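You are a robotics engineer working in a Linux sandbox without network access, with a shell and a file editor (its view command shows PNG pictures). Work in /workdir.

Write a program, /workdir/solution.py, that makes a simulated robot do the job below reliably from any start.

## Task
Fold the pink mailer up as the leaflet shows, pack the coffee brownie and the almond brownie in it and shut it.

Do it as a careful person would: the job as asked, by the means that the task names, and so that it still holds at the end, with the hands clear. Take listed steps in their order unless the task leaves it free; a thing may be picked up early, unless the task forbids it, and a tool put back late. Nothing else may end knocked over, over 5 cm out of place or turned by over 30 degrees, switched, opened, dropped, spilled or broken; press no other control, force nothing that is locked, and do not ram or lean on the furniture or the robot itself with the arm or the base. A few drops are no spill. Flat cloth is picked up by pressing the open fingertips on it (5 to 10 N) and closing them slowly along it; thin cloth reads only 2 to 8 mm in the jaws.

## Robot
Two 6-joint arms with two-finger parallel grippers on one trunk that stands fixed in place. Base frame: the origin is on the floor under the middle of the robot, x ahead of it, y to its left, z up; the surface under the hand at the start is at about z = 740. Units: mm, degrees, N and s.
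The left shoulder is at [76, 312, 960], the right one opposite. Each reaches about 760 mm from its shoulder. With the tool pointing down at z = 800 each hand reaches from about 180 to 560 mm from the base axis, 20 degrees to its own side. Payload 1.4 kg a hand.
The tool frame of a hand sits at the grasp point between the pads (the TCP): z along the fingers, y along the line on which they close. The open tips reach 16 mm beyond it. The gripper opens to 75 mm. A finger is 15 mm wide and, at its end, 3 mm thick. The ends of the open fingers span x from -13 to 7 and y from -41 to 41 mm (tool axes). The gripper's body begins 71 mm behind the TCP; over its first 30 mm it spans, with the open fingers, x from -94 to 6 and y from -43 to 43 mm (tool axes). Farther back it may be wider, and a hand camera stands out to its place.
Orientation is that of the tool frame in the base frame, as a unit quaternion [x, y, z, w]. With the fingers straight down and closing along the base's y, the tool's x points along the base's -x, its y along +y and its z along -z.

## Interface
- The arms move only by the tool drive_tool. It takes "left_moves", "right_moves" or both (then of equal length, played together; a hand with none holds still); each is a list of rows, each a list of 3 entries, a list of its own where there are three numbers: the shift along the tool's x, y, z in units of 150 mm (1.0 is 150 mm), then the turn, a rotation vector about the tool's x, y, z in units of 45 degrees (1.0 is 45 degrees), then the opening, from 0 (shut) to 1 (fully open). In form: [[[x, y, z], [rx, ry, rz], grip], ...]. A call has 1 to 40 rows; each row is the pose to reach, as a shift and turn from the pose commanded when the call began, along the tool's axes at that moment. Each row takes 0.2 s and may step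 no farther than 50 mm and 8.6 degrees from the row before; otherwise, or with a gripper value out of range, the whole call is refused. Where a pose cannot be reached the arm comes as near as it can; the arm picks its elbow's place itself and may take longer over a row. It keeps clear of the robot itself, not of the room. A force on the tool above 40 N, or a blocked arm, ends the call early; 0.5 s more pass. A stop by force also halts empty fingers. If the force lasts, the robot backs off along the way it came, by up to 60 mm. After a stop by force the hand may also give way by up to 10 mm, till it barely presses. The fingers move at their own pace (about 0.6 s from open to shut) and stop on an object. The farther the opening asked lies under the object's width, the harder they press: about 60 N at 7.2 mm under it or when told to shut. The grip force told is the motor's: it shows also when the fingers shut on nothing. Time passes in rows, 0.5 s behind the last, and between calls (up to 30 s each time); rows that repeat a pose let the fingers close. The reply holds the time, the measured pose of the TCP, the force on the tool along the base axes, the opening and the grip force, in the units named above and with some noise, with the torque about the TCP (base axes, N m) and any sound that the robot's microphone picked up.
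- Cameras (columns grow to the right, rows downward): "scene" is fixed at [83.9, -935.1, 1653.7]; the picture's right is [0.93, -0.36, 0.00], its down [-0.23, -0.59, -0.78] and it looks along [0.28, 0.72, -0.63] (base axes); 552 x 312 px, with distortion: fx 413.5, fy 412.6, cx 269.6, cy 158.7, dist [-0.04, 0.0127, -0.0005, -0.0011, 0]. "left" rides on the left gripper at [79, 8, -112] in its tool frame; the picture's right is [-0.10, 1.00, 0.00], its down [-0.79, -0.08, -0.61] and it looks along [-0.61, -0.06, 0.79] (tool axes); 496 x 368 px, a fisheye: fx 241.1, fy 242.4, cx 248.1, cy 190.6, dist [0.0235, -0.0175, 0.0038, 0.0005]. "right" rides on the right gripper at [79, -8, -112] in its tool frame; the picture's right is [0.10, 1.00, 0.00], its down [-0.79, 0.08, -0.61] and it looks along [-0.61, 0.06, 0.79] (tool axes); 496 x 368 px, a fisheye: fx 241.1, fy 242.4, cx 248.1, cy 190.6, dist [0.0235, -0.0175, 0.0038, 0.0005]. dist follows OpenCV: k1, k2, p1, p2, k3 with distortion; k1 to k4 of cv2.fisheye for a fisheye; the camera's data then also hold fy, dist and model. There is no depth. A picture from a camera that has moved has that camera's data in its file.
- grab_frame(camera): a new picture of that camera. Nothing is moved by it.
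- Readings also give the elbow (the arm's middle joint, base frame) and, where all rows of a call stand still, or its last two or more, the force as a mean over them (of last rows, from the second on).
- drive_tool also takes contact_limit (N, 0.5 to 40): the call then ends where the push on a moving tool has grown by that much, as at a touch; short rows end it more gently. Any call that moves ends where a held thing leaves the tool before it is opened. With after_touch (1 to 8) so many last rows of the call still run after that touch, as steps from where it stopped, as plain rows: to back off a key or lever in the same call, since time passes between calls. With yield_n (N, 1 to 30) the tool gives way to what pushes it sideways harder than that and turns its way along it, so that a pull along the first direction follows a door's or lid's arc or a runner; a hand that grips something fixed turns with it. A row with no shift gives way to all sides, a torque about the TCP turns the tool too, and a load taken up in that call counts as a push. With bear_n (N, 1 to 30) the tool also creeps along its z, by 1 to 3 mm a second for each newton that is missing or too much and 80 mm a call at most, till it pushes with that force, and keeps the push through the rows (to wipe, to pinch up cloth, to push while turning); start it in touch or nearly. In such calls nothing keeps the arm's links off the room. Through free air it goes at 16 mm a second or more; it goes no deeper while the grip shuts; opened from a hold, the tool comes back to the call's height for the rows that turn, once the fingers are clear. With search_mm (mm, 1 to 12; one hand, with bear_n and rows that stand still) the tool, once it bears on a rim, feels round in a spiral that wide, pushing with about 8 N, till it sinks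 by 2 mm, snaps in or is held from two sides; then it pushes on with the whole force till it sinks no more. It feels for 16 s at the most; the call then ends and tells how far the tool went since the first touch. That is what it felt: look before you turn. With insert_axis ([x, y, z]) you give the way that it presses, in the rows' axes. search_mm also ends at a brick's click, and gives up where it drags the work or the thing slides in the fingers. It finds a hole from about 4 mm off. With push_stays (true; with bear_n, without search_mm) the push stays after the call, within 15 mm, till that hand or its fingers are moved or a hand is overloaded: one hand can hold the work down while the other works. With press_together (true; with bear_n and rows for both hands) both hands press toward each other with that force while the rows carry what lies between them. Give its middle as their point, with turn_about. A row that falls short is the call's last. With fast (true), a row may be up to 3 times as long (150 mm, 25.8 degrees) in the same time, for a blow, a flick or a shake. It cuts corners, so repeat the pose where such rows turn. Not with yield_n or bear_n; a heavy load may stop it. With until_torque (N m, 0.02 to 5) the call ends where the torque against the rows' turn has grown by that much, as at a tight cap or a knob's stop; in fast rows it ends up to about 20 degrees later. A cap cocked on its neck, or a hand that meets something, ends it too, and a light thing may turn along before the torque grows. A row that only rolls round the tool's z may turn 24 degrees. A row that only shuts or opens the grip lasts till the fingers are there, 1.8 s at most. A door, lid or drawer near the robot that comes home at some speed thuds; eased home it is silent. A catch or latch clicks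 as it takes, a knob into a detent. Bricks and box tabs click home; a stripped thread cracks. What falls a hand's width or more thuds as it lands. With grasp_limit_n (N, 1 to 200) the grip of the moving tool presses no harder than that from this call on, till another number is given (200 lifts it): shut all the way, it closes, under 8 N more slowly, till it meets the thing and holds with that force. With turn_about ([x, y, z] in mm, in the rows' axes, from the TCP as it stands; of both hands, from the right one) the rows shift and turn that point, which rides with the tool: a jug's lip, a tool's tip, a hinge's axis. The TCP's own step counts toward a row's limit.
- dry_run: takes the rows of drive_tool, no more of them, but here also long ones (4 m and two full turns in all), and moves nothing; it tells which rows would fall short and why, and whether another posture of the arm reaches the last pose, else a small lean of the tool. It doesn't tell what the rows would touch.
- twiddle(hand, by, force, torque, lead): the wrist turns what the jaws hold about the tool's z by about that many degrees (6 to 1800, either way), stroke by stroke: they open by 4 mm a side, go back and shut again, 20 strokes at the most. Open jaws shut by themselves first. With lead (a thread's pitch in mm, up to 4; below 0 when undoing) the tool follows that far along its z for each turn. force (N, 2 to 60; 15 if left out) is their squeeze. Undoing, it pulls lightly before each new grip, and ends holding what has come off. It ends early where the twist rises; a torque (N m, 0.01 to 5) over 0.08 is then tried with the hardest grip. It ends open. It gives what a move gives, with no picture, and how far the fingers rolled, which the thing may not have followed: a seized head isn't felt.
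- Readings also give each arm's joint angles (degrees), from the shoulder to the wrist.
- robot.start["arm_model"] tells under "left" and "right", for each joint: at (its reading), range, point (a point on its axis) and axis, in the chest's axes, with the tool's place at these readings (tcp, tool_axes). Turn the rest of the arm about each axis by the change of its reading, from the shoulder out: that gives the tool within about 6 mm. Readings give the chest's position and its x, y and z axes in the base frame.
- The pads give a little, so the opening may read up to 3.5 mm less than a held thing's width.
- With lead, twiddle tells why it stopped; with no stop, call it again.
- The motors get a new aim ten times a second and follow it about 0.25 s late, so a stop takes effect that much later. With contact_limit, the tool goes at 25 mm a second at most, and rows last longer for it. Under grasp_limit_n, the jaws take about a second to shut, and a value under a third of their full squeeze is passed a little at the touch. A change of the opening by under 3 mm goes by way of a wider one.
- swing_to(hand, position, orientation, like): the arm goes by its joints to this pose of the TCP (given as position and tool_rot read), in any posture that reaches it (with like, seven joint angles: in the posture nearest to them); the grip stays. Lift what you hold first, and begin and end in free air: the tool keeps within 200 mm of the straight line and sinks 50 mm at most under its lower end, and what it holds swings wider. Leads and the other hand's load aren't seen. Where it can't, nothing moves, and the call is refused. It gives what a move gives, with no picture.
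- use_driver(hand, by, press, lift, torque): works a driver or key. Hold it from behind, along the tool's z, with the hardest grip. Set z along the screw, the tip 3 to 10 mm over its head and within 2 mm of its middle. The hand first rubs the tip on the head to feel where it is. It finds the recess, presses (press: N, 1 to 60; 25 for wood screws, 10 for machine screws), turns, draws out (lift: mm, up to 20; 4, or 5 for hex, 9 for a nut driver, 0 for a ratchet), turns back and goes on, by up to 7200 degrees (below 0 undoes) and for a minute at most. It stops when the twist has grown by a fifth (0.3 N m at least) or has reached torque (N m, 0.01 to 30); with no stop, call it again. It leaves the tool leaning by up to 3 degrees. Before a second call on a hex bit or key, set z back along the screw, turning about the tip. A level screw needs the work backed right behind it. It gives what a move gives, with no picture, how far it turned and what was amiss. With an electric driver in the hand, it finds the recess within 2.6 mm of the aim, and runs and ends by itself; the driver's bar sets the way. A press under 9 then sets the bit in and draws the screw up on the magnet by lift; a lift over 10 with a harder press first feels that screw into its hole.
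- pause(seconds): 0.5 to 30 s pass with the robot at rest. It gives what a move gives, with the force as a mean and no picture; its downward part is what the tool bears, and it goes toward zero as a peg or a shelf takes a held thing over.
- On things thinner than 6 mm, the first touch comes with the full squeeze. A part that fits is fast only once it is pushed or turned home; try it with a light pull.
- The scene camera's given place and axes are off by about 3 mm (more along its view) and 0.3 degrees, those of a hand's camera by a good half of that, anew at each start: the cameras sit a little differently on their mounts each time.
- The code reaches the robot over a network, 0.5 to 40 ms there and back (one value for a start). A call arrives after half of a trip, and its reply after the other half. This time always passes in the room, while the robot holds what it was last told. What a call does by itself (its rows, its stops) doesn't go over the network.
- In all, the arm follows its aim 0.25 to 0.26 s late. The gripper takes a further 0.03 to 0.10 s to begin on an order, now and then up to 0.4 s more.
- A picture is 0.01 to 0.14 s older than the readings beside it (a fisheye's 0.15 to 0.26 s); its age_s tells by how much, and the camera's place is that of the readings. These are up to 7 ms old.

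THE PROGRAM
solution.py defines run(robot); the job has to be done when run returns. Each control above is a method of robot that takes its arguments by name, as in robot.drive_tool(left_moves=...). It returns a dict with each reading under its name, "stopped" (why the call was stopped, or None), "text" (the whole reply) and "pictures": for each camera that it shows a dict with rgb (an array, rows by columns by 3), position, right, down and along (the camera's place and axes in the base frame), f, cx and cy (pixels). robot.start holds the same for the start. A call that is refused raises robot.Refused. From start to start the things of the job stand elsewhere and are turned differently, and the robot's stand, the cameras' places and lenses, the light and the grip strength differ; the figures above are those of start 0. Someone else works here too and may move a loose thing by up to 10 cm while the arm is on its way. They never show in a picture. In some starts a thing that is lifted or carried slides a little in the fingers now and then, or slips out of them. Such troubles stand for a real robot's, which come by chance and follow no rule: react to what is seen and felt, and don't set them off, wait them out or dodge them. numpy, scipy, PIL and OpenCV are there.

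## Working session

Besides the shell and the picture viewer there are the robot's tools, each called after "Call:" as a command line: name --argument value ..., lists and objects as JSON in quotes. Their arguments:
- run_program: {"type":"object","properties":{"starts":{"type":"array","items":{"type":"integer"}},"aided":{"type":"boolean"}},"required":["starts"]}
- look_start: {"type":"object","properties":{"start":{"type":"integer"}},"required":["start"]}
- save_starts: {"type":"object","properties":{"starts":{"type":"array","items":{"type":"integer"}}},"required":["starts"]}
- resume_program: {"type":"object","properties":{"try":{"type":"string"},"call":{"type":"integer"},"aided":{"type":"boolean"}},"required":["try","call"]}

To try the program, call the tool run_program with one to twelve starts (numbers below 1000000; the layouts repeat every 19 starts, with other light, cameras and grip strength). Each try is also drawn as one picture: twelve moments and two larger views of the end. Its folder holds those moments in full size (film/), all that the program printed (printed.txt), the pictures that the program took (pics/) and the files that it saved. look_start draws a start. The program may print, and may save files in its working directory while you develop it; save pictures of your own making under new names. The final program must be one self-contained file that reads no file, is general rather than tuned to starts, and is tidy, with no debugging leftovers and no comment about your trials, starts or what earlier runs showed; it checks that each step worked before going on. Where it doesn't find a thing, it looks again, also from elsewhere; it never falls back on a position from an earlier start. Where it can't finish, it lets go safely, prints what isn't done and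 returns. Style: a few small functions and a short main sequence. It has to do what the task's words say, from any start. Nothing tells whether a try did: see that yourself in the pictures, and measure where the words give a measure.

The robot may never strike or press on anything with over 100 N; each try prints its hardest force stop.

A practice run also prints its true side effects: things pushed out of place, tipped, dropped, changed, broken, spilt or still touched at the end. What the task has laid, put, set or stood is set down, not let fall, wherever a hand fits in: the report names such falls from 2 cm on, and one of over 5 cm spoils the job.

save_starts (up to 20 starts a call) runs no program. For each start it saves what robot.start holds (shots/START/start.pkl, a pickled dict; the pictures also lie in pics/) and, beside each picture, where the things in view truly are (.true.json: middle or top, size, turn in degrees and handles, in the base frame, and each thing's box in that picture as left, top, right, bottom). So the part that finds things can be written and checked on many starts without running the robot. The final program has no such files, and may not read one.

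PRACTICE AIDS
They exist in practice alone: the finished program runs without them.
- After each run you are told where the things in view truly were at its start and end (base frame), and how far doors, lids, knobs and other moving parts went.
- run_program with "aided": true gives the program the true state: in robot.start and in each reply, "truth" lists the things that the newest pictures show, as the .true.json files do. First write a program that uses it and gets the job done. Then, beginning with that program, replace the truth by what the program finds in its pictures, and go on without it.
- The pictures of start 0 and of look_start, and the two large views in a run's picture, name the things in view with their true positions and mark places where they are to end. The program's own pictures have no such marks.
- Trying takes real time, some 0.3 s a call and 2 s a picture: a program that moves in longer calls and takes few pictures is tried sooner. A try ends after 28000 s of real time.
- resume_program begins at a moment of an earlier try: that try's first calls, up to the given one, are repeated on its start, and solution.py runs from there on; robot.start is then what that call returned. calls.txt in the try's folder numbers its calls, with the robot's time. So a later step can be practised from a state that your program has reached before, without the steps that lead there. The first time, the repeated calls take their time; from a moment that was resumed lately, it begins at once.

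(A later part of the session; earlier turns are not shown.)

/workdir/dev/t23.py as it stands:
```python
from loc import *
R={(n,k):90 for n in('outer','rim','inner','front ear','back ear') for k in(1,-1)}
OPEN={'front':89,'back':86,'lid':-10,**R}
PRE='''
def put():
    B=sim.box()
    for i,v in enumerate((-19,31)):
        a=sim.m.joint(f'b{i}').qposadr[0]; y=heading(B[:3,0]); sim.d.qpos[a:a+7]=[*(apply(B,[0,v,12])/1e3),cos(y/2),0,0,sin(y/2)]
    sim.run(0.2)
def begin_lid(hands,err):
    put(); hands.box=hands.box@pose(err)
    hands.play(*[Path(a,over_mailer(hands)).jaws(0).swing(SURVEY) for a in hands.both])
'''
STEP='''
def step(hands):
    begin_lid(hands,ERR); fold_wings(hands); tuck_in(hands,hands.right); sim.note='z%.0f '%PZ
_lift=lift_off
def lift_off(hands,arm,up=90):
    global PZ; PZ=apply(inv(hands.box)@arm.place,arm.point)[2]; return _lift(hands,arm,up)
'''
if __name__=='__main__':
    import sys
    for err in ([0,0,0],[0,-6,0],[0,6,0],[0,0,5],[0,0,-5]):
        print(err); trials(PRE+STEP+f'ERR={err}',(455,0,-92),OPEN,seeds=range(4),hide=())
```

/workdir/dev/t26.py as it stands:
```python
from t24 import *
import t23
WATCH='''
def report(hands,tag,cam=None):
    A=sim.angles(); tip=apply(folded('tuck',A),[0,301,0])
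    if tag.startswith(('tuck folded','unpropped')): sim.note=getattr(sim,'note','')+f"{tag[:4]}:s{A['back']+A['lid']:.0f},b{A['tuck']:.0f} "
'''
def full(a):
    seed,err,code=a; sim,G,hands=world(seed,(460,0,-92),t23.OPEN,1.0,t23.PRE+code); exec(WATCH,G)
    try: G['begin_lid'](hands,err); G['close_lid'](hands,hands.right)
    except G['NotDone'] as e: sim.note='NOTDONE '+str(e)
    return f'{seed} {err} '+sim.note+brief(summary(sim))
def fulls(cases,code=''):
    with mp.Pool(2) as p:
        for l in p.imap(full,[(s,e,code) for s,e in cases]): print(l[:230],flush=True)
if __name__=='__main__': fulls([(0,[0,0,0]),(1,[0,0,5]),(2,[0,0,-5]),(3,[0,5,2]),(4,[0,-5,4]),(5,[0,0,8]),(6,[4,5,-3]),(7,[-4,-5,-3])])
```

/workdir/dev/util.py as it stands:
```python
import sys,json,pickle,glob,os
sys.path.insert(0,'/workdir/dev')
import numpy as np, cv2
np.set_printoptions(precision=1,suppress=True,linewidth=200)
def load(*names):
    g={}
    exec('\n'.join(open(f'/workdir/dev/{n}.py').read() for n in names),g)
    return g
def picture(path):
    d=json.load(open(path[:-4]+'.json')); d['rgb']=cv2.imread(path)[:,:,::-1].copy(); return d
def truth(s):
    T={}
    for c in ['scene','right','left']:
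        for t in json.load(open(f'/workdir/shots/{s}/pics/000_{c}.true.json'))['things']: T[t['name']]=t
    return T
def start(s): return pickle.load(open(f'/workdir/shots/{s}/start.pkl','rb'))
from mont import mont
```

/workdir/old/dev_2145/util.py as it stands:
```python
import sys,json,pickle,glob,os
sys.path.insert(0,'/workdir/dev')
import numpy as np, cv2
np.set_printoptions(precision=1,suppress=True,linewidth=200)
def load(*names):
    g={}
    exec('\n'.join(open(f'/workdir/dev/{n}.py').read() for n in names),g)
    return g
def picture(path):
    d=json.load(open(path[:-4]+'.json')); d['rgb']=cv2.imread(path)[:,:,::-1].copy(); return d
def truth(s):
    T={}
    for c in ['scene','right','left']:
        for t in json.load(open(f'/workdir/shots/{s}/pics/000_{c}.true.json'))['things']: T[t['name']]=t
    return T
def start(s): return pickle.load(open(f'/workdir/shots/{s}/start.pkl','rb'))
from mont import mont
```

```bash
cd /workdir/dev; time python3 t26.py
```

```text
0 [0, 0, 0] tuck:s134,b144 unpr:s134,b144 F=86 B=86 lid=92 tuck=86 | moved -1,5,1   t65 told23 | r_finger>Rwing:16 l_finger>Lwing:16 r_finger>tuck:8 l_finger>Lrim:9 r_finger>lid:15 r_finger>front:4
1 [0, 0, 5] tuck:s135,b136 unpr:s135,b136 F=86 B=86 lid=92 tuck=86 | moved -2,16,2   t65 told22 | r_finger>Rwing:17 l_finger>Lwing:16 r_finger>tuck:8 l_finger>Lrim:8 r_finger>lid:12 r_finger>front:4
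2 [0, 0, -5] tuck:s131,b154 unpr:s131,b154 F=86 B=86 lid=91 tuck=87 | moved 1,-4,-1   t68 limit-7 told23 | r_finger>Rwing:14 l_finger>Lwing:15 r_finger>tuck:5 l_finger>Lrim:10 r_finger>lid:15
3 [0, 5, 2] tuck:s135,b137 unpr:s135,b137 F=86 B=86 lid=91 tuck=87 | moved -1,22,2   t65 told24 | r_finger>Rwing:18 l_finger>Lwing:17 r_finger>tuck:8 l_finger>Lrim:10 r_finger>lid:15 r_finger>front:7
4 [0, -5, 4] tuck:s136,b132 unpr:s136,b132 F=86 B=86 lid=92 tuck=86 | moved -3,15,3   t65 told23 | l_finger>Lwing:17 r_finger>Rwing:17 r_finger>tuck:9 l_finger>Lrim:8 r_finger>lid:13 r_finger>front:5
5 [0, 0, 8] tuck:s139,b119 unpr:s139,b119 F=86 B=86 lid=92 tuck=86 | moved -1,5,2   t65 told23 | l_finger>Lwing:21 r_finger>Rwing:20 r_finger>tuck:10 l_finger>Lrim:8 r_finger>lid:15 r_finger>front:3
6 [4, 5, -3] tuck:s131,b151 unpr:s131,b151 F=86 B=86 lid=92 tuck=86 | moved 2,4,1   t65 told23 | r_finger>Rwing:15 l_finger>Lwing:15 r_finger>tuck:6 l_finger>Lrim:9 r_finger>lid:21
7 [-4, -5, -3] tuck:s135,b148 unpr:s135,b148 F=86 B=86 lid=93 tuck=86 | moved -2,-5,-1   t65 limit1 told23 | r_finger>Rwing:14 l_finger>Lwing:15 r_finger>tuck:6 l_finger>Lrim:10 r_finger>lid:16 r_finger>front:11
real	5m11.911s
user	10m6.997s
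sys	0m0.255s
```

```bash
cd /workdir/dev; ls; wc -l p*.py; timeout 200 python3 chain.py 0 3 | tail -40
```

```text
a_balls.py
a_err.py
a_fric.py
a_grip.py
a_ident.py
a_outl.py
a_views.py
all.py
all_s.py
balls.py
bot0.py
cam.py
chain.py
draw.py
dry.py
e1.py
e10.py
e11.py
e12.py
e13.py
e14.py
e15.py
e16.py
e17.py
e18.py
e19.py
e2.py
e20.py
e21.py
e22.py
e23.py
e24.py
e25.py
e26.py
e3.py
e4.py
e5.py
e6.py
e7.py
e8.py
e9.py
e_ident.py
e_views.py
ed1.py
ed10.py
ed11.py
ed12.py
ed13.py
ed14.py
ed15.py
ed16.py
ed17.py
ed18.py
ed2.py
ed3.py
ed4.py
ed5.py
ed6.py
ed7.py
ed8.py
ed9.py
f.sh
final.py
fits.py
g.sh
geo.py
harness.py
kin.py
last.sh
loc.py
log.sh
mk.py
mkset.py
mont.py
old_p6.txt
old_p7.txt
old_seat.txt
outl0.py
p1_math.py
p2_arm.py
p3_cam.py
p4_model.py
p5_see.py
p6_moves.py
p6z_look.py
p7_fold.py
p8_pack.py
p9_lid.py
p9z_main.py
pics.py
rect0.py
sec.sh
sim.py
spheres.py
steps.py
sub.py
t1.py
t10.py
t11.py
t12.py
t13.py
t14.py
t15.py
t16.py
t17.py
t18.py
t19.py
t2.py
t20.py
t21.py
t22.py
t23.py
t24.py
t25.py
t26.py
t27.py
t28.py
t29.py
t3.py
t30.py
t31.py
t32.py
t33.py
t34.py
t35.py
t4.py
t5.py
t6.py
t7.py
t8.py
t9.py
t_arm.py
util.py
  100 p1_math.py
  322 p2_arm.py
   48 p3_cam.py
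   81 p4_model.py
  184 p5_see.py
   69 p6_moves.py
  164 p6z_look.py
  280 p7_fold.py
  138 p8_pack.py
  147 p9_lid.py
  161 p9z_main.py
   13 pics.py
 1707 totalmultiprocessing.pool.RemoteTraceback: 
"""
Traceback (most recent call last):
  File "/workdir/dev/chain.py", line 57, in whole
    try: step(h)
         ~~~~^^^
  File "prog", line 1645, in pack_both
  File "prog", line 1382, in pack
  File "prog", line 639, in shows_packed
AttributeError: type object 'C' has no attribute 'pink'
"""

The above exception was the direct cause of the following exception:

Traceback (most recent call last):
  File "/workdir/dev/chain.py", line 65, in <module>
    for l in p.imap(whole,map(int,sys.argv[1:])): print(l)
             ~~~~~~^^^^^^^^^^^^^^^^^^^^^^^^^^^^^
AttributeError: type object 'C' has no attribute 'pink'
```

```bash
cd /workdir/dev; cat chain.py; cat p1_math.py p2_arm.py p3_cam.py p4_model.py
```

```text
"""kinematic dry run: trunk, limit, arm-arm clearance, leaflet need, the low zone, and hand-panel nearness"""
import sys,glob; sys.path.insert(0,'/workdir/dev')
from util import *
def program(extra=''):
    G={}; exec(compile(''.join(open(f).read() for f in sorted(glob.glob('/workdir/dev/p[0-9]*_*.py')))+open('/workdir/dev/spheres.py').read()+extra,'prog','exec'),G)
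    G.update(report=lambda *a,**k:None,note=lambda *a:None); return G
class Fake:
    start=start(17)
def rig(G):
    H=G['Hands']; W={}
    def reset(): W.clear(); W.update(told=999,arms=999,trunk=999,limit=99,far=0,table=99,low=[],t=0,at={})
    def play(self,*paths,**o):
        n=max(len(p.rows) for p in paths)
        for p in paths: p.wait(n-len(p.rows))
        f=sys._getframe(1)
        while f.f_code.co_name in('place','play','<lambda>'): f=f.f_back
        for i in range(n):
            for p in paths:
                a=p.arm; a.told=a.inverse(a.row(*p.rows[i])); a.angles=a.q; a.gap=max(a.grip*75,2) if a.grip or o.get('grasp_limit_n')!=20 and a.gap!=40 else 40; a.reading=a.forward(a.q)
            lim=min(min((p.arm.q-G['LOW']).min(),(G['HIGH']-p.arm.q).min(),p.arm.q[2]-21) for p in paths); v=dict(limit=lim)
            if i%2==0 or i==n-1:
                B=[a.balls(a.q,a.grip*75) for a in self.both]; A=np.vstack([b[7:] for b in B])
                v.update(told=G['clearance'](*[a.balls(getattr(a,'told',a.q),a.grip*75) for a in self.both]),arms=G['clearance'](*B),
                   trunk=(np.linalg.norm(np.maximum(0,abs(A[:,:3]-[10,0,820])-[150,445,35]),axis=1)-A[:,3]).min(),table=(A[:,2]-A[:,3]-740)[A[:,3]>3].min())
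                W['far']=max(W['far'],(A[:,0]+A[:,3]/.875-(A[:,2]-740)*.554)[abs(A[:,1])-A[:,3]<300].max(initial=0)); W['low'].append(A[A[:,2]-A[:,3]<772])
            for k in v:
                if v[k]<W[k]: W[k]=v[k]; W['at'][k]=f'{f.f_code.co_name}:{f.f_lineno-f.f_code.co_firstlineno}.{i}/{n}'
        W['t']+=n*.2+.5; self.heard='click'
    H.play=play; H.place=lambda self,*p,**k: play(self,*p); G['Arm'].felt=lambda a:a.push; G['Arm'].lag=property(lambda a:np.array([0,0,-4.])); H.look=lambda *a: None
    def fresh(x,y,yaw,angles,st=None):
        if st: Fake.start=st
        h=H(Fake); h.box=G['pose']([x,y,741.5],G['turn'](G['Z']*yaw)); h.angles={n:angles.get(n,angles.get(n[0],0)) for n in G['PANELS']}
        reset()
        if not st: h.play(*[G['Path'](a,G['over_mailer'](h)).jaws(0).swing(G['SURVEY']) for a in h.both]); reset()
        return h
    return fresh,W,reset
def line(W,far):
    return f"t{W['t']:.0f} "+(f"far+{W['far']-far:.0f} " if W['far']>far-5 else '')+' '.join(f"{k}={W[k]:.0f}@{W['at'][k]}" for k,l in dict(told=14,arms=10,trunk=28,limit=.01,table=2).items() if W[k]<l)
FOOT=[698,770,704,654,716,769,822,642,752,592,675,708,613,722,768,708,817,700,610]
def whole(s):
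    G=program(); fresh,W,reset=rig(G); T=truth(s); m=T['pink mailer']; h=fresh(*m['centre'][:2],m['yaw'],{},start(s)); h.far=FOOT[s]
    h.brownies={n:G['lying'](*T[n+' brownie']['centre'][:2],T[n+' brownie']['yaw']) for n in('almond','coffee')}
    G['see_table']=lambda h:G['stand_aside'](h,*h.both); G['fit_blank']=lambda *a:None; G['find_brownie']=lambda c,n,*a:h.brownies[n]
    G['fit_mailer']=lambda c,b,a,u=(),locked=():(b,a,1,1)
    class C: pose=np.eye(4); card=np.zeros((9,9),np.float32); project=lambda p:p[:,:2]*0
    G['Hands'].look=lambda *a:C; out=[]
    def cal(h):
        G['stand_aside'](h,*h.both)
        for a in h.both:
            fr=G['over_mailer'](h,(340,-30-40*a.side),(400,30-40*a.side)); V=[v for v in G['VIEWS'] if G['Path'](a,fr).room(v)>2]; a.sights=[0]*9
            if len(V)<9: out.append(f'   views {a.name} {len(V)}')
            for v in V: h.place(G['Path'](a,fr).swing(v))
            h.play(G['Path'](a,fr).swing(G['SURVEY'])); G['stand_aside'](h,a)
    total=0
    for step in (cal,)+G['STEPS'][1:]:
        reset()
        try: step(h)
        except G['NotDone'] as e: out.append(f'   {step.__name__} NOTDONE {e}')
        l=line(W,h.far); total+=W['t']
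        if len(l.split())>1: out.append(f'   {step.__name__} {l}')
    return f'{s} F{h.far} t{total:.0f}\n'+'\n'.join(out)
if __name__=='__main__':
    import multiprocessing as mp
    with mp.Pool(2) as p:
        for l in p.imap(whole,map(int,sys.argv[1:])): print(l)
"""Folds the mailer blank into a box, packs both brownies and shuts the lid. Units: mm, degrees, N."""
import re
from contextlib import suppress
from functools import reduce

import cv2
import numpy as np
from scipy.spatial.transform import Rotation

X, Y, Z = np.eye(3)


class NotDone(Exception):
    """A step of the job could not be finished."""


class Bumped(NotDone):
    """A move was cut short by a force, or it did not feel as it should."""


# ---------------------------------------------------------------- poses

def unit(v):
    v = np.asarray(v, float)
    return v / np.linalg.norm(v)


def sin(degrees):
    return np.sin(np.radians(degrees))


def cos(degrees):
    return np.cos(np.radians(degrees))


def heading(v):
    return np.degrees(np.arctan2(v[1], v[0]))


def wrap(degrees):
    return (degrees + 180) % 360 - 180


def turn(vector):
    """The rotation matrix of a rotation vector."""
    return cv2.Rodrigues(np.radians(np.asarray(vector, float)))[0]


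def turn_of(R):
    return Rotation.from_matrix(R).as_rotvec(degrees=True)


def pose(p=(0, 0, 0), R=None):
    T = np.eye(4)
    T[:3, 3] = p
    if R is not None:
        T[:3, :3] = R
    return T


def nudge(x):
    return pose(x[:3], turn(x[3:6]))


def inv(T):
    return pose(-T[:3, :3].T @ T[:3, 3], T[:3, :3].T)


def apply(T, p):
    return np.asarray(p, float) @ T[:3, :3].T + T[:3, 3]


def hinge(point, vector):
    R = turn(vector)
    return pose(np.asarray(point, float) - R @ np.asarray(point, float), R)


def apart(A, B):
    """The shift and the turn that lead from pose A to pose B."""
    return np.r_[B[:3, 3] - A[:3, 3], turn_of(B[:3, :3] @ A[:3, :3].T)]


def between(A, B, share):
    d = share * apart(A, B)
    return pose(A[:3, 3] + d[:3], turn(d[3:]) @ A[:3, :3])


def facing(along, camera):
    """The tool's orientation with the fingers along one direction and the camera's side towards another."""
    z = unit(along)
    x = unit(np.asarray(camera, float) - z * np.dot(camera, z))
    return np.column_stack([x, np.cross(z, x), z])


def slopes(function, x, step=0.01):
    """A function's value and its derivatives."""
    value = function(x)
    return value, np.array([(function(x + step * e) - value) / step for e in np.eye(len(x))]).T


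# ---------------------------------------------------------------- arms

SHOULDER, UPPER, FORE, CRANK, WRIST = 20.0, 264.0, 252.25, 13.772, 73.8
WRIST_IN_TOOL = np.array([-44.0, 0.0, -166.55])
TIP = np.array([0.0, 0.0, 16.0])
LOW = np.array([-148, -88, 2, -88, 2, -118]) + 3.0
HIGH = np.array([173, 118, 175, 88, 178, 118]) - 3.0
FRICTION = np.array([0.25, 0.95, 0.75, 0.55, 0.55, 0.55])
STIFFNESS = np.array([80, 80, 80, 10, 10, 10]) * 1000 * np.pi / 180
ERROR_SPREAD = np.r_[[2.5] * 6, 15, 15, 5, 0.7, 0.7, 0.7, 1.2, 1.2, 1.2, 0.2, 0.2, 0.2, 0.3, 0.3, 0.3, [0.15] * 6]
FLIP = np.diag([-1.0, 1.0, -1.0])
ROBOT = pose([0, 0, 741.5], turn(Z * -90))


def loads(q):
    """The shares of their greatest weight that the three pitch joints bear."""
    hand = 1.7 * sin(q[1] + q[2] + q[3])
    fore = hand + 5.2 * sin(q[1] + q[2] - CRANK)
    return np.array([(fore + 8.5 * sin(q[1])) / 12, fore / 6, hand / 1.7])


class Arm:
    """One arm: its kinematics, the errors of its readings and what it was last told."""

    def __init__(self, start, name):
        self.name, self.side = name, 1 if name == "right" else -1
        chest = pose(start["chest position"], Rotation.from_matrix(np.array(start["chest axes"]).T).as_matrix())
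        self.base = chest @ pose([60, -300 * self.side, 0])
        self.mirror = np.diag([1.0, self.side, 1.0, 1.0])
        self.error = np.zeros(len(ERROR_SPREAD))
        self.sights = []
        self.lead, self.drag, self.push, self.grip = np.zeros(6), np.zeros((2, 6)), np.zeros(3), 1.0
        self.command, self.point = None, TIP
        self.read(start)
        self.q, self.mount = self.angles, inv(self.reading) @ Camera(start["pictures"][name]).pose

    def read(self, reply):
        self.reading = pose(reply[self.name + "_position"], Rotation.from_quat(reply[self.name + "_tool_rot"]).as_matrix())
        self.angles = self.inverse(self.reading)
        self.gap = reply[self.name + "_finger_gap"]
        self.force = np.array(reply[self.name + "_contact_force"])

    def rest(self):
        self.command, self.q, self.lead, self.push = self.reading, self.angles, np.zeros(6), np.zeros(3)

    def forward(self, q):
        pitch, fore = q[1] + q[2] + q[3] - 180, q[1] + q[2] - CRANK
        out = SHOULDER + UPPER * sin(q[1]) + FORE * sin(fore) - WRIST * sin(pitch)
        up = UPPER * cos(q[1]) + FORE * cos(fore) - WRIST * cos(pitch)
        R = turn(Z * q[0]) @ turn(Y * pitch) @ turn(X * (90 - q[4])) @ turn(Z * -q[5]) @ FLIP
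        T = pose(np.array([out * cos(q[0]), out * sin(q[0]), up]) - R @ WRIST_IN_TOOL, R)
        return self.base @ self.mirror @ T @ self.mirror

    def inverse(self, T):
        """The joint angles for a pose as it is read; they may lie beyond the limits."""
        T = self.mirror @ inv(self.base) @ T @ self.mirror
        wrist = apply(T, WRIST_IN_TOOL)
        swing = heading(wrist)
        M = turn(Z * -swing) @ T[:3, :3] @ FLIP
        pitch, lean = np.degrees([np.arctan2(M[0, 2], M[2, 2]), np.arcsin(np.clip(-M[1, 2], -1, 1))])
        out = np.hypot(*wrist[:2]) - SHOULDER + WRIST * sin(pitch)
        up = wrist[2] + WRIST * cos(pitch)
        bend = np.degrees(np.arccos(np.clip((out ** 2 + up ** 2 - UPPER ** 2 - FORE ** 2) / (2 * UPPER * FORE), -1, 1)))
        raised = heading([up, out]) - heading([UPPER + FORE * cos(bend), FORE * sin(bend)])
        elbow = bend + CRANK
        return np.array([swing, raised, elbow, pitch + 180 - raised - elbow, 90 - lean, -heading([M[1, 1], M[1, 0]])])

    def slack(self, q, lead, error):
        return error[:6] + np.r_[0, error[18:21] * loads(q), 0, 0] + error[21:27] * lead

    def truly(self, q, lead=None, error=None):
        """Where the tool really is when the joints read q."""
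        error = self.error if error is None else error
        slack = self.slack(q, self.lead if lead is None else lead, error)
        return self.base @ nudge(error[6:12]) @ inv(self.base) @ self.forward(q + slack)

    def joints_for(self, T):
        """The readings at which the tool really is at this pose."""
        q = self.inverse(self.base @ inv(nudge(self.error[6:12])) @ inv(self.base) @ T)
        return q - self.slack(q, self.lead, self.error)

    def room(self, T):
        """By how many degrees the joints stay within their limits at this pose."""
        q = self.joints_for(T)
        return min((q - LOW).min(), (HIGH - q).min(), q[2] - CRANK - 8)

    @property
    def aim(self):
        return self.truly(self.q)

    @property
    def place(self):
        return self.truly(self.angles)

    @property
    def lag(self):
        return apply(self.aim, self.point) - apply(self.place, self.point)

    def felt(self):
        """The force with which the tool pushes, by how far it has stayed behind its aim."""
        J = slopes(lambda q: apply(self.forward(q), self.point), self.q)[1]
        return self.push + np.linalg.solve(J @ np.diag(180 / np.pi / STIFFNESS) @ J.T, self.lag)

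    def camera_pose(self, q, lead, error):
        return self.truly(q, lead, error) @ self.mount @ nudge(error[12:18])

    def calibrate(self, seen, spread):
        """Fits the errors of the readings to the camera poses that were seen, if this new one agrees with the others."""
        def misfit(x):
            rows = [weight @ apart(np.eye(4), inv(T) @ self.camera_pose(q, lead, x)) for q, lead, T, weight in sights]
            return np.concatenate(rows + [x / ERROR_SPREAD])

        sights, error = self.sights + [(self.angles, self.lead, seen, np.linalg.cholesky(np.linalg.inv(spread)).T)], self.error
        for _ in range(3):
            value, J = slopes(misfit, error)
            error = error - np.linalg.lstsq(J, value, rcond=None)[0]
        note(self.name[0], round((misfit(error) ** 2).sum()))
        if (misfit(error) ** 2).sum() < 30 + 20 * len(sights):
            self.sights, self.error = sights, error

    def row(self, q, grip, push, point):
        """The next commanded pose: it leads the joints by their friction and by the force that is asked."""
        self.lead = np.clip(self.lead + (q - self.q) / 0.15, -1, 1)
        self.q, self.grip, self.push, self.point = q, grip, push, point
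        told = q + self.lead * FRICTION * np.r_[1, 0.6 + 0.7 * loads(q)[0], 1, 1, 1, 1]
        told = told + (self.drag[0] * (1 - self.lead) + self.drag[1] * (1 + self.lead)) / 2
        if push.any():
            told = told + slopes(lambda a: apply(self.forward(a), point), q)[1].T @ push * 180 / np.pi / STIFFNESS
        return self.forward(np.clip(told, LOW - 2, HIGH + 2))

    def learn(self, moved):
        """Takes what is left of a free move as friction, and leads each joint towards its aim again."""
        short = self.q - self.angles
        for j in np.flatnonzero((moved * self.lead > 0.1) | (short * self.lead > 0.1)):
            if abs(self.lead[j]) > 0.9:
                way = int(self.lead[j] > 0)
                self.drag[way, j] = np.clip(self.drag[way, j] + 0.8 * short[j], -1, 1)
        self.lead = np.where(abs(short) > 0.2, np.sign(short), self.lead)


def spot(p, lean=(0, 0), camera=-90):
    """A fingertip's pose: its place, how far the hand leans towards x and y, and the heading of the camera's side."""
    along = -np.r_[np.tan(np.radians(lean)), 1]
    return pose(p, facing(along, [cos(camera), sin(camera), 0]))


class Path:
    """The rows of one arm, from where it was last sent.

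    They are given as poses of a point of the tool in a frame whose x points to the arm's own side.
    """

    def __init__(self, arm, frame=ROBOT, tip=TIP):
        self.arm, self.rows, self.q, self.grip = arm, [], arm.q, arm.grip
        self.frame, self.tool = frame @ np.diag([arm.side, 1, 1, 1]), pose(-np.asarray(tip, float)) @ arm.mirror
        self.T, self.push = self.local(arm.aim), arm.push @ self.frame[:3, :3]

    def local(self, T):
        return inv(self.frame) @ T @ inv(self.tool)

    def joints(self, T):
        return self.arm.joints_for(self.frame @ T @ self.tool)

    def room(self, T):
        return self.arm.room(self.frame @ T @ self.tool)

    def add(self, q):
        self.q = np.clip(q, LOW, HIGH)
        self.rows.append((self.q, self.grip, self.frame[:3, :3] @ self.push, inv(self.tool)[:3, 3]))

    def to(self, goal=None, pace=30.0, push=None, rows=1):
        """A straight move, at so many mm a row, while the force at the point changes to the one given."""
        start, first = self.T, self.push
        goal = start if goal is None else goal
        push = first if push is None else np.asarray(push, float)
        d = apart(start, goal)
        n = int(np.ceil(max(rows, np.linalg.norm(d[:3]) / pace, np.linalg.norm(d[3:]) / min(6, pace / 2.5),
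                            np.linalg.norm(push - first) / 3) - 1e-6))
        for i in range(1, n + 1):
            self.push = first + (push - first) * i / n
            self.add(self.joints(between(start, goal, i / n)))
        self.T = goal
        return self

    def by(self, shift, **how):
        return self.to(pose(shift) @ self.T, **how)

    def swing(self, goal):
        """A move by the joints, which never sinks under its lower end."""
        first, last = self.q, np.clip(self.joints(goal), LOW, HIGH)
        trail = [self.arm.truly(first + (last - first) * s) for s in np.linspace(0, 1, 9)]
        steps = np.array([apart(a, b) for a, b in zip(trail, trail[1:])]).reshape(8, 2, 3)
        n = int(8 * (np.linalg.norm(steps, axis=2) / [34, 6]).max()) + 1
        for i in range(1, n + 1):
            T = self.local(self.arm.truly(first + (last - first) * i / n))
            T[2, 3] = max(T[2, 3], min(self.T[2, 3], goal[2, 3]))
            self.add(self.joints(T))
        self.T = goal
        return self

    def jaws(self, gap, rows=0):
        self.grip = float(np.clip(gap / 75, 0, 1))
        return self.wait(rows)

    def wait(self, rows):
        for _ in range(rows):
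            self.add(self.q)
        return self


class Hands:
    """Both arms, the calls that move them, and what is known of the things on the table."""

    def __init__(self, robot):
        self.robot, self.heard = robot, ""
        self.both = self.left, self.right = Arm(robot.start, "left"), Arm(robot.start, "right")
        self.box, self.angles, self.locked = None, dict.fromkeys(PANELS, 0), set()
        self.brownies, self.far, self.station = {}, None, None

    def path(self, arm, tip=TIP):
        return Path(arm, self.box, tip)

    def other(self, arm):
        return self.left if arm is self.right else self.right

    def nearest(self, p):
        return self.right if p[1] < 0 else self.left

    def heed(self, reply):
        self.reply = reply
        self.heard += " ".join(re.findall("heard: (.*)", reply["text"]))
        for arm in self.both:
            arm.read(reply)

    def anchor(self, arm):
        """Sends an arm to where it is, so that its commanded pose is known again."""
        arm.command = arm.reading
        self.heed(self.robot.swing_to(hand=arm.name, position=arm.command[:3, 3].tolist(),
                                      orientation=Rotation.from_matrix(arm.command[:3, :3]).as_quat().tolist()))

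    def send(self, rows, **options):
        """Drives through the first of these poses in one call; gives the ones that are left."""
        arms, steps = list(rows[0]), []
        for arm in arms:
            if arm.command is None:
                self.anchor(arm)
        last = {arm: arm.command for arm in arms}
        for row in rows:
            n = int((np.linalg.norm([apart(last[arm], row[arm][0]).reshape(2, 3) for arm in arms], axis=2) / [47, 7]).max()) + 1
            steps += [{arm: (between(last[arm], row[arm][0], k / n), row[arm][1]) for arm in arms} for k in range(1, n + 1)]
            last = {arm: row[arm][0] for arm in arms}
        moves, count = {arm.name + "_moves": [] for arm in arms}, 0
        while count < min(40, len(steps)) and all(not m or np.linalg.norm(m[-1][1]) < 2.3 for m in moves.values()):
            for arm, (T, grip) in steps[count].items():
                D = inv(arm.command) @ T
                moves[arm.name + "_moves"].append([(D[:3, 3] / 150).tolist(), (turn_of(D[:3, :3]) / 45).tolist(), grip])
            count += 1
        self.heed(self.robot.drive_tool(**moves, **options))
        stopped = self.reply["stopped"] or ""
        unheld = re.search(r"row (\d+).*left the tool", stopped)
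        if unheld:
            idle = {arm: (arm.command, arm.grip) for arm in self.both if arm.command is not None}
            for arm in self.both:
                arm.command = arm.reading
            return [{**idle, **row} for row in steps[min(int(unheld[1]), len(steps) - 1):]]
        if stopped:
            for arm in self.both:
                arm.rest()
            raise Bumped(stopped)
        short = re.findall(r"out of reach.*?row (\d+).*?short by ([\d.]+) mm", self.reply["text"])
        for arm in arms:
            arm.command = None if "out of reach" in self.reply["text"] else steps[count - 1][arm][0]
        if any(float(distance) > 40 for _, distance in short):
            for arm in arms:
                arm.q = arm.angles
            raise Bumped("a pose is out of reach")
        return steps[min([count] + [int(row) for row, _ in short]):]

    def play(self, *paths, **options):
        """Runs the paths side by side."""
        count = max(len(path.rows) for path in paths)
        for path in paths:
            path.wait(count - len(path.rows))
        rows = [{path.arm: (path.arm.row(*path.rows[i]), path.rows[i][1]) for path in paths} for i in range(count)]
        while rows:
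            rows = self.send(rows, **options)

    def place(self, *paths, within=1.5):
        """Runs free moves and corrects their ends by the readings."""
        for _ in range(4):
            before = [path.arm.angles for path in paths]
            self.play(*[path.wait(2) for path in paths])
            off = [path.arm for path in paths if np.linalg.norm(apart(path.arm.place, path.arm.aim)[:3]) > within]
            for path, angles in zip(paths, before):
                lead = path.arm.lead
                path.arm.learn(path.arm.angles - angles)
                if path.arm not in off:
                    path.arm.lead = lead
            if not off:
                break
            paths = [Path(arm) for arm in off]

    def settle(self):
        """Waits till both hands stand still, as pictures are older than the readings."""
        for _ in range(5):
            before = [arm.reading for arm in self.both]
            self.heed(self.robot.pause(seconds=0.5))
            if max(np.linalg.norm(apart(T, arm.reading) * [1, 1, 1, 4, 4, 4]) for T, arm in zip(before, self.both)) < 2:
                break

    def look(self, arm=None):
        """A picture from an arm's camera, with the pose at which it really is; else from the scene camera."""
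        name = arm.name if arm else "scene"
        if arm:
            self.settle()
        camera = Camera(self.robot.grab_frame(camera=name)["pictures"][name])
        if arm:
            arm.angles = arm.inverse(camera.pose @ inv(arm.mount))
            camera.pose = arm.camera_pose(arm.angles, arm.lead, arm.error)
        return camera


# ---------------------------------------------------------------- cameras

class Camera:
    """A picture with its lens, its pose (x right, y down, z along the view) and the colours that matter."""

    def __init__(self, picture):
        self.focal = np.array([picture["f"], picture.get("fy", picture["f"])], float)
        self.centre = np.array([picture["cx"], picture["cy"]], float)
        self.dist = np.array(picture.get("dist", np.zeros(5)), float)
        self.fisheye = picture.get("model") == "fisheye"
        axes = np.column_stack([picture["right"], picture["down"], picture["along"]])
        self.pose = pose(picture["position"], Rotation.from_matrix(axes).as_matrix())
        rgb = cv2.GaussianBlur(np.float32(picture["rgb"]), (0, 0), 0.7)
        red, green, blue = cv2.split(np.log(rgb + 12))
        self.lit = np.clip((rgb.max(2) / np.float32(np.percentile(rgb.max(2), 90)) - 0.27) / 0.15, 0, 1)
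        self.light, self.pink, self.yellow = green, red + blue - 2 * green, green - blue
        wood = (self.lit > 0.9) & (self.yellow > np.percentile(self.yellow[self.lit > 0.9], 75))
        self.pink -= np.median(self.pink[wood])
        self.yellow -= np.median(self.yellow[wood])
        glare = np.clip((rgb[..., 0] - 235) / 15, 0, 1)
        self.card = np.clip((self.pink + 0.1 * glare - 0.27) / 0.1, -1, 1) * self.lit

    def pixels(self, p):
        """Pixels of points given in the camera's own frame."""
        k, r = self.dist, np.hypot(p[..., 0], p[..., 1]) + 1e-9
        theta = np.minimum(np.arctan2(r, p[..., 2]), 1.4 if self.fisheye else 1.1)
        if self.fisheye:
            t2 = theta ** 2
            xy = p[..., :2] * (theta * (1 + t2 * (k[0] + t2 * (k[1] + t2 * (k[2] + t2 * k[3])))) / r)[..., None]
        else:
            x, y, r2 = p[..., 0] * np.tan(theta) / r, p[..., 1] * np.tan(theta) / r, np.tan(theta) ** 2
            g = 1 + r2 * (k[0] + r2 * (k[1] + r2 * k[4]))
            xy = np.stack([x * g + 2 * k[2] * x * y + k[3] * (r2 + 2 * x * x),
                           y * g + 2 * k[3] * x * y + k[2] * (r2 + 2 * y * y)], -1)
        return xy * self.focal + self.centre

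    def project(self, points):
        return self.pixels(apply(inv(self.pose), points))

    def plan(self, image, xs, ys, level):
        """An image as seen from above, a row for each y."""
        return sample(image, self.project(np.dstack([*np.meshgrid(xs, ys), np.full((len(ys), len(xs)), level)])))


def sample(image, pixels):
    return cv2.remap(np.float32(image), np.float32(pixels), None, cv2.INTER_LINEAR)


# ---------------------------------------------------------------- the mailer
# Its frame: x to the right, y towards the lid, z up, from the middle of the floor's card.

TABLE, CARD = 740.0, 3.0
SIDE, END, HEIGHT = 98.3, 61.5, 63.0
EAR, RIM, INNER, LID, WING = 94.8, 161.5, 168.1, 244.2, 87.0


def mirrored(half):
    return half + [(-x, y) for x, y in half[::-1]]


def panels():
    """Each panel's parent, a point and the axis of its crease, and its outline in the flat blank."""
    notch = [(0, -114.8), (7.1, -117.5), (10.5, -124.5)]
    parts = {"floor": (None, None, None, mirrored([(SIDE, -END), (SIDE, END)])),
             "front": ("floor", (0, -END), -X, mirrored(notch + [(EAR, -124.5), (EAR, -END)])),
             "back": ("floor", (0, END), X, mirrored([(EAR, END), (EAR, END + HEIGHT)])),
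             "lid": ("back", (0, END + HEIGHT), X, mirrored([(WING, END + HEIGHT), (WING, LID)])),
             "tuck": ("lid", (0, LID), X, mirrored([(82.8, LID), (82.8, 284), (77, 295), (67, 301)]))}
    ear = [(EAR, 64), (153.2, 64), (153.2, 107.5), (128, 121.2), (EAR, 123.5)]
    wing = [(WING, 126), (107.5, 132.8), (126.3, 152), (141.7, 176.5), (141.7, 220), (WING, 238)]
    inner = [(INNER, 59.3), (230.4, 56.8), (230.4, 44), (233.2, 43), (233.2, 22), (230.4, 21)]
    for s in (1, -1):
        def part(parent, x, outline, flip=1):
            return parent, (s * x, 0), -s * Y, [(s * u, flip * v) for u, v in outline][::s * flip]

        parts["front ear", s] = part("front", EAR, ear, -1)
        parts["back ear", s] = part("back", EAR, ear)
        parts["wing", s] = part("lid", WING, wing)
        parts["outer", s] = part("floor", SIDE, [(SIDE, -END), (RIM, -END), (RIM, END), (SIDE, END)])
        parts["rim", s] = part(("outer", s), RIM, [(RIM, -59.6), (INNER, -59.3), (INNER, 59.3), (RIM, 59.6)])
        parts["inner", s] = part(("rim", s), INNER, [(u, -v) for u, v in inner] + inner[::-1])
    return parts


PANELS = panels()
LARGE = [name for name in PANELS if name != "floor" and "ear" not in name[0]]


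def folded(name, angles):
    """Takes points of a panel from the flat blank to where these angles put them."""
    parent, point, axis, _ = PANELS[name]
    if parent is None:
        return np.eye(4)
    return folded(parent, angles) @ hinge((*point, 0), axis * angles.get(name, 0))


def border(name, step):
    """Points all round a panel of the flat blank, and the outward directions there."""
    corners = np.pad(PANELS[name][3], ((0, 0), (0, 1)))
    return np.array([(a + (b - a) * share, unit(np.cross(b - a, Z))) for a, b in zip(corners, np.roll(corners, -1, 0)) if (a != b).any()
                     for share in np.linspace(0, 1, int(np.linalg.norm(b - a) / step) + 1, endpoint=False)]).transpose(1, 0, 2)


def cut_edge():
    """Points along the flat blank's outer edge, and the outward directions there."""
    def on_card(p):
        return any(cv2.pointPolygonTest(np.float32(outline), tuple(p[:2]), False) >= 0 for *_, outline in PANELS.values())

    return np.array([(p + Z * CARD / 2, out) for name in PANELS for p, out in zip(*border(name, 3))
                     if not (on_card(p + out) or on_card(p + 5 * out))]).transpose(1, 0, 2)


BORDERS = {name: border(name, 30)[0] for name in PANELS}
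OUTLINE, OUTWARD = cut_edge()
CONTENTS = np.array([(u, v, z) for u in (-66, 66) for v in (-46, 52) for z in (5, 22)])


def shape(box, angles):
    """The borders of all panels in the base frame."""
    poses = {None: box}
    for name, (parent, point, axis, _) in PANELS.items():
        poses[name] = poses[parent] @ hinge((*point, 0), axis * angles.get(name, 0)) if parent else box
    return [apply(poses[name], BORDERS[name]) for name in PANELS]


def lying(x, y, yaw):
    return pose([x, y, TABLE + CARD / 2], turn(Z * yaw))
```

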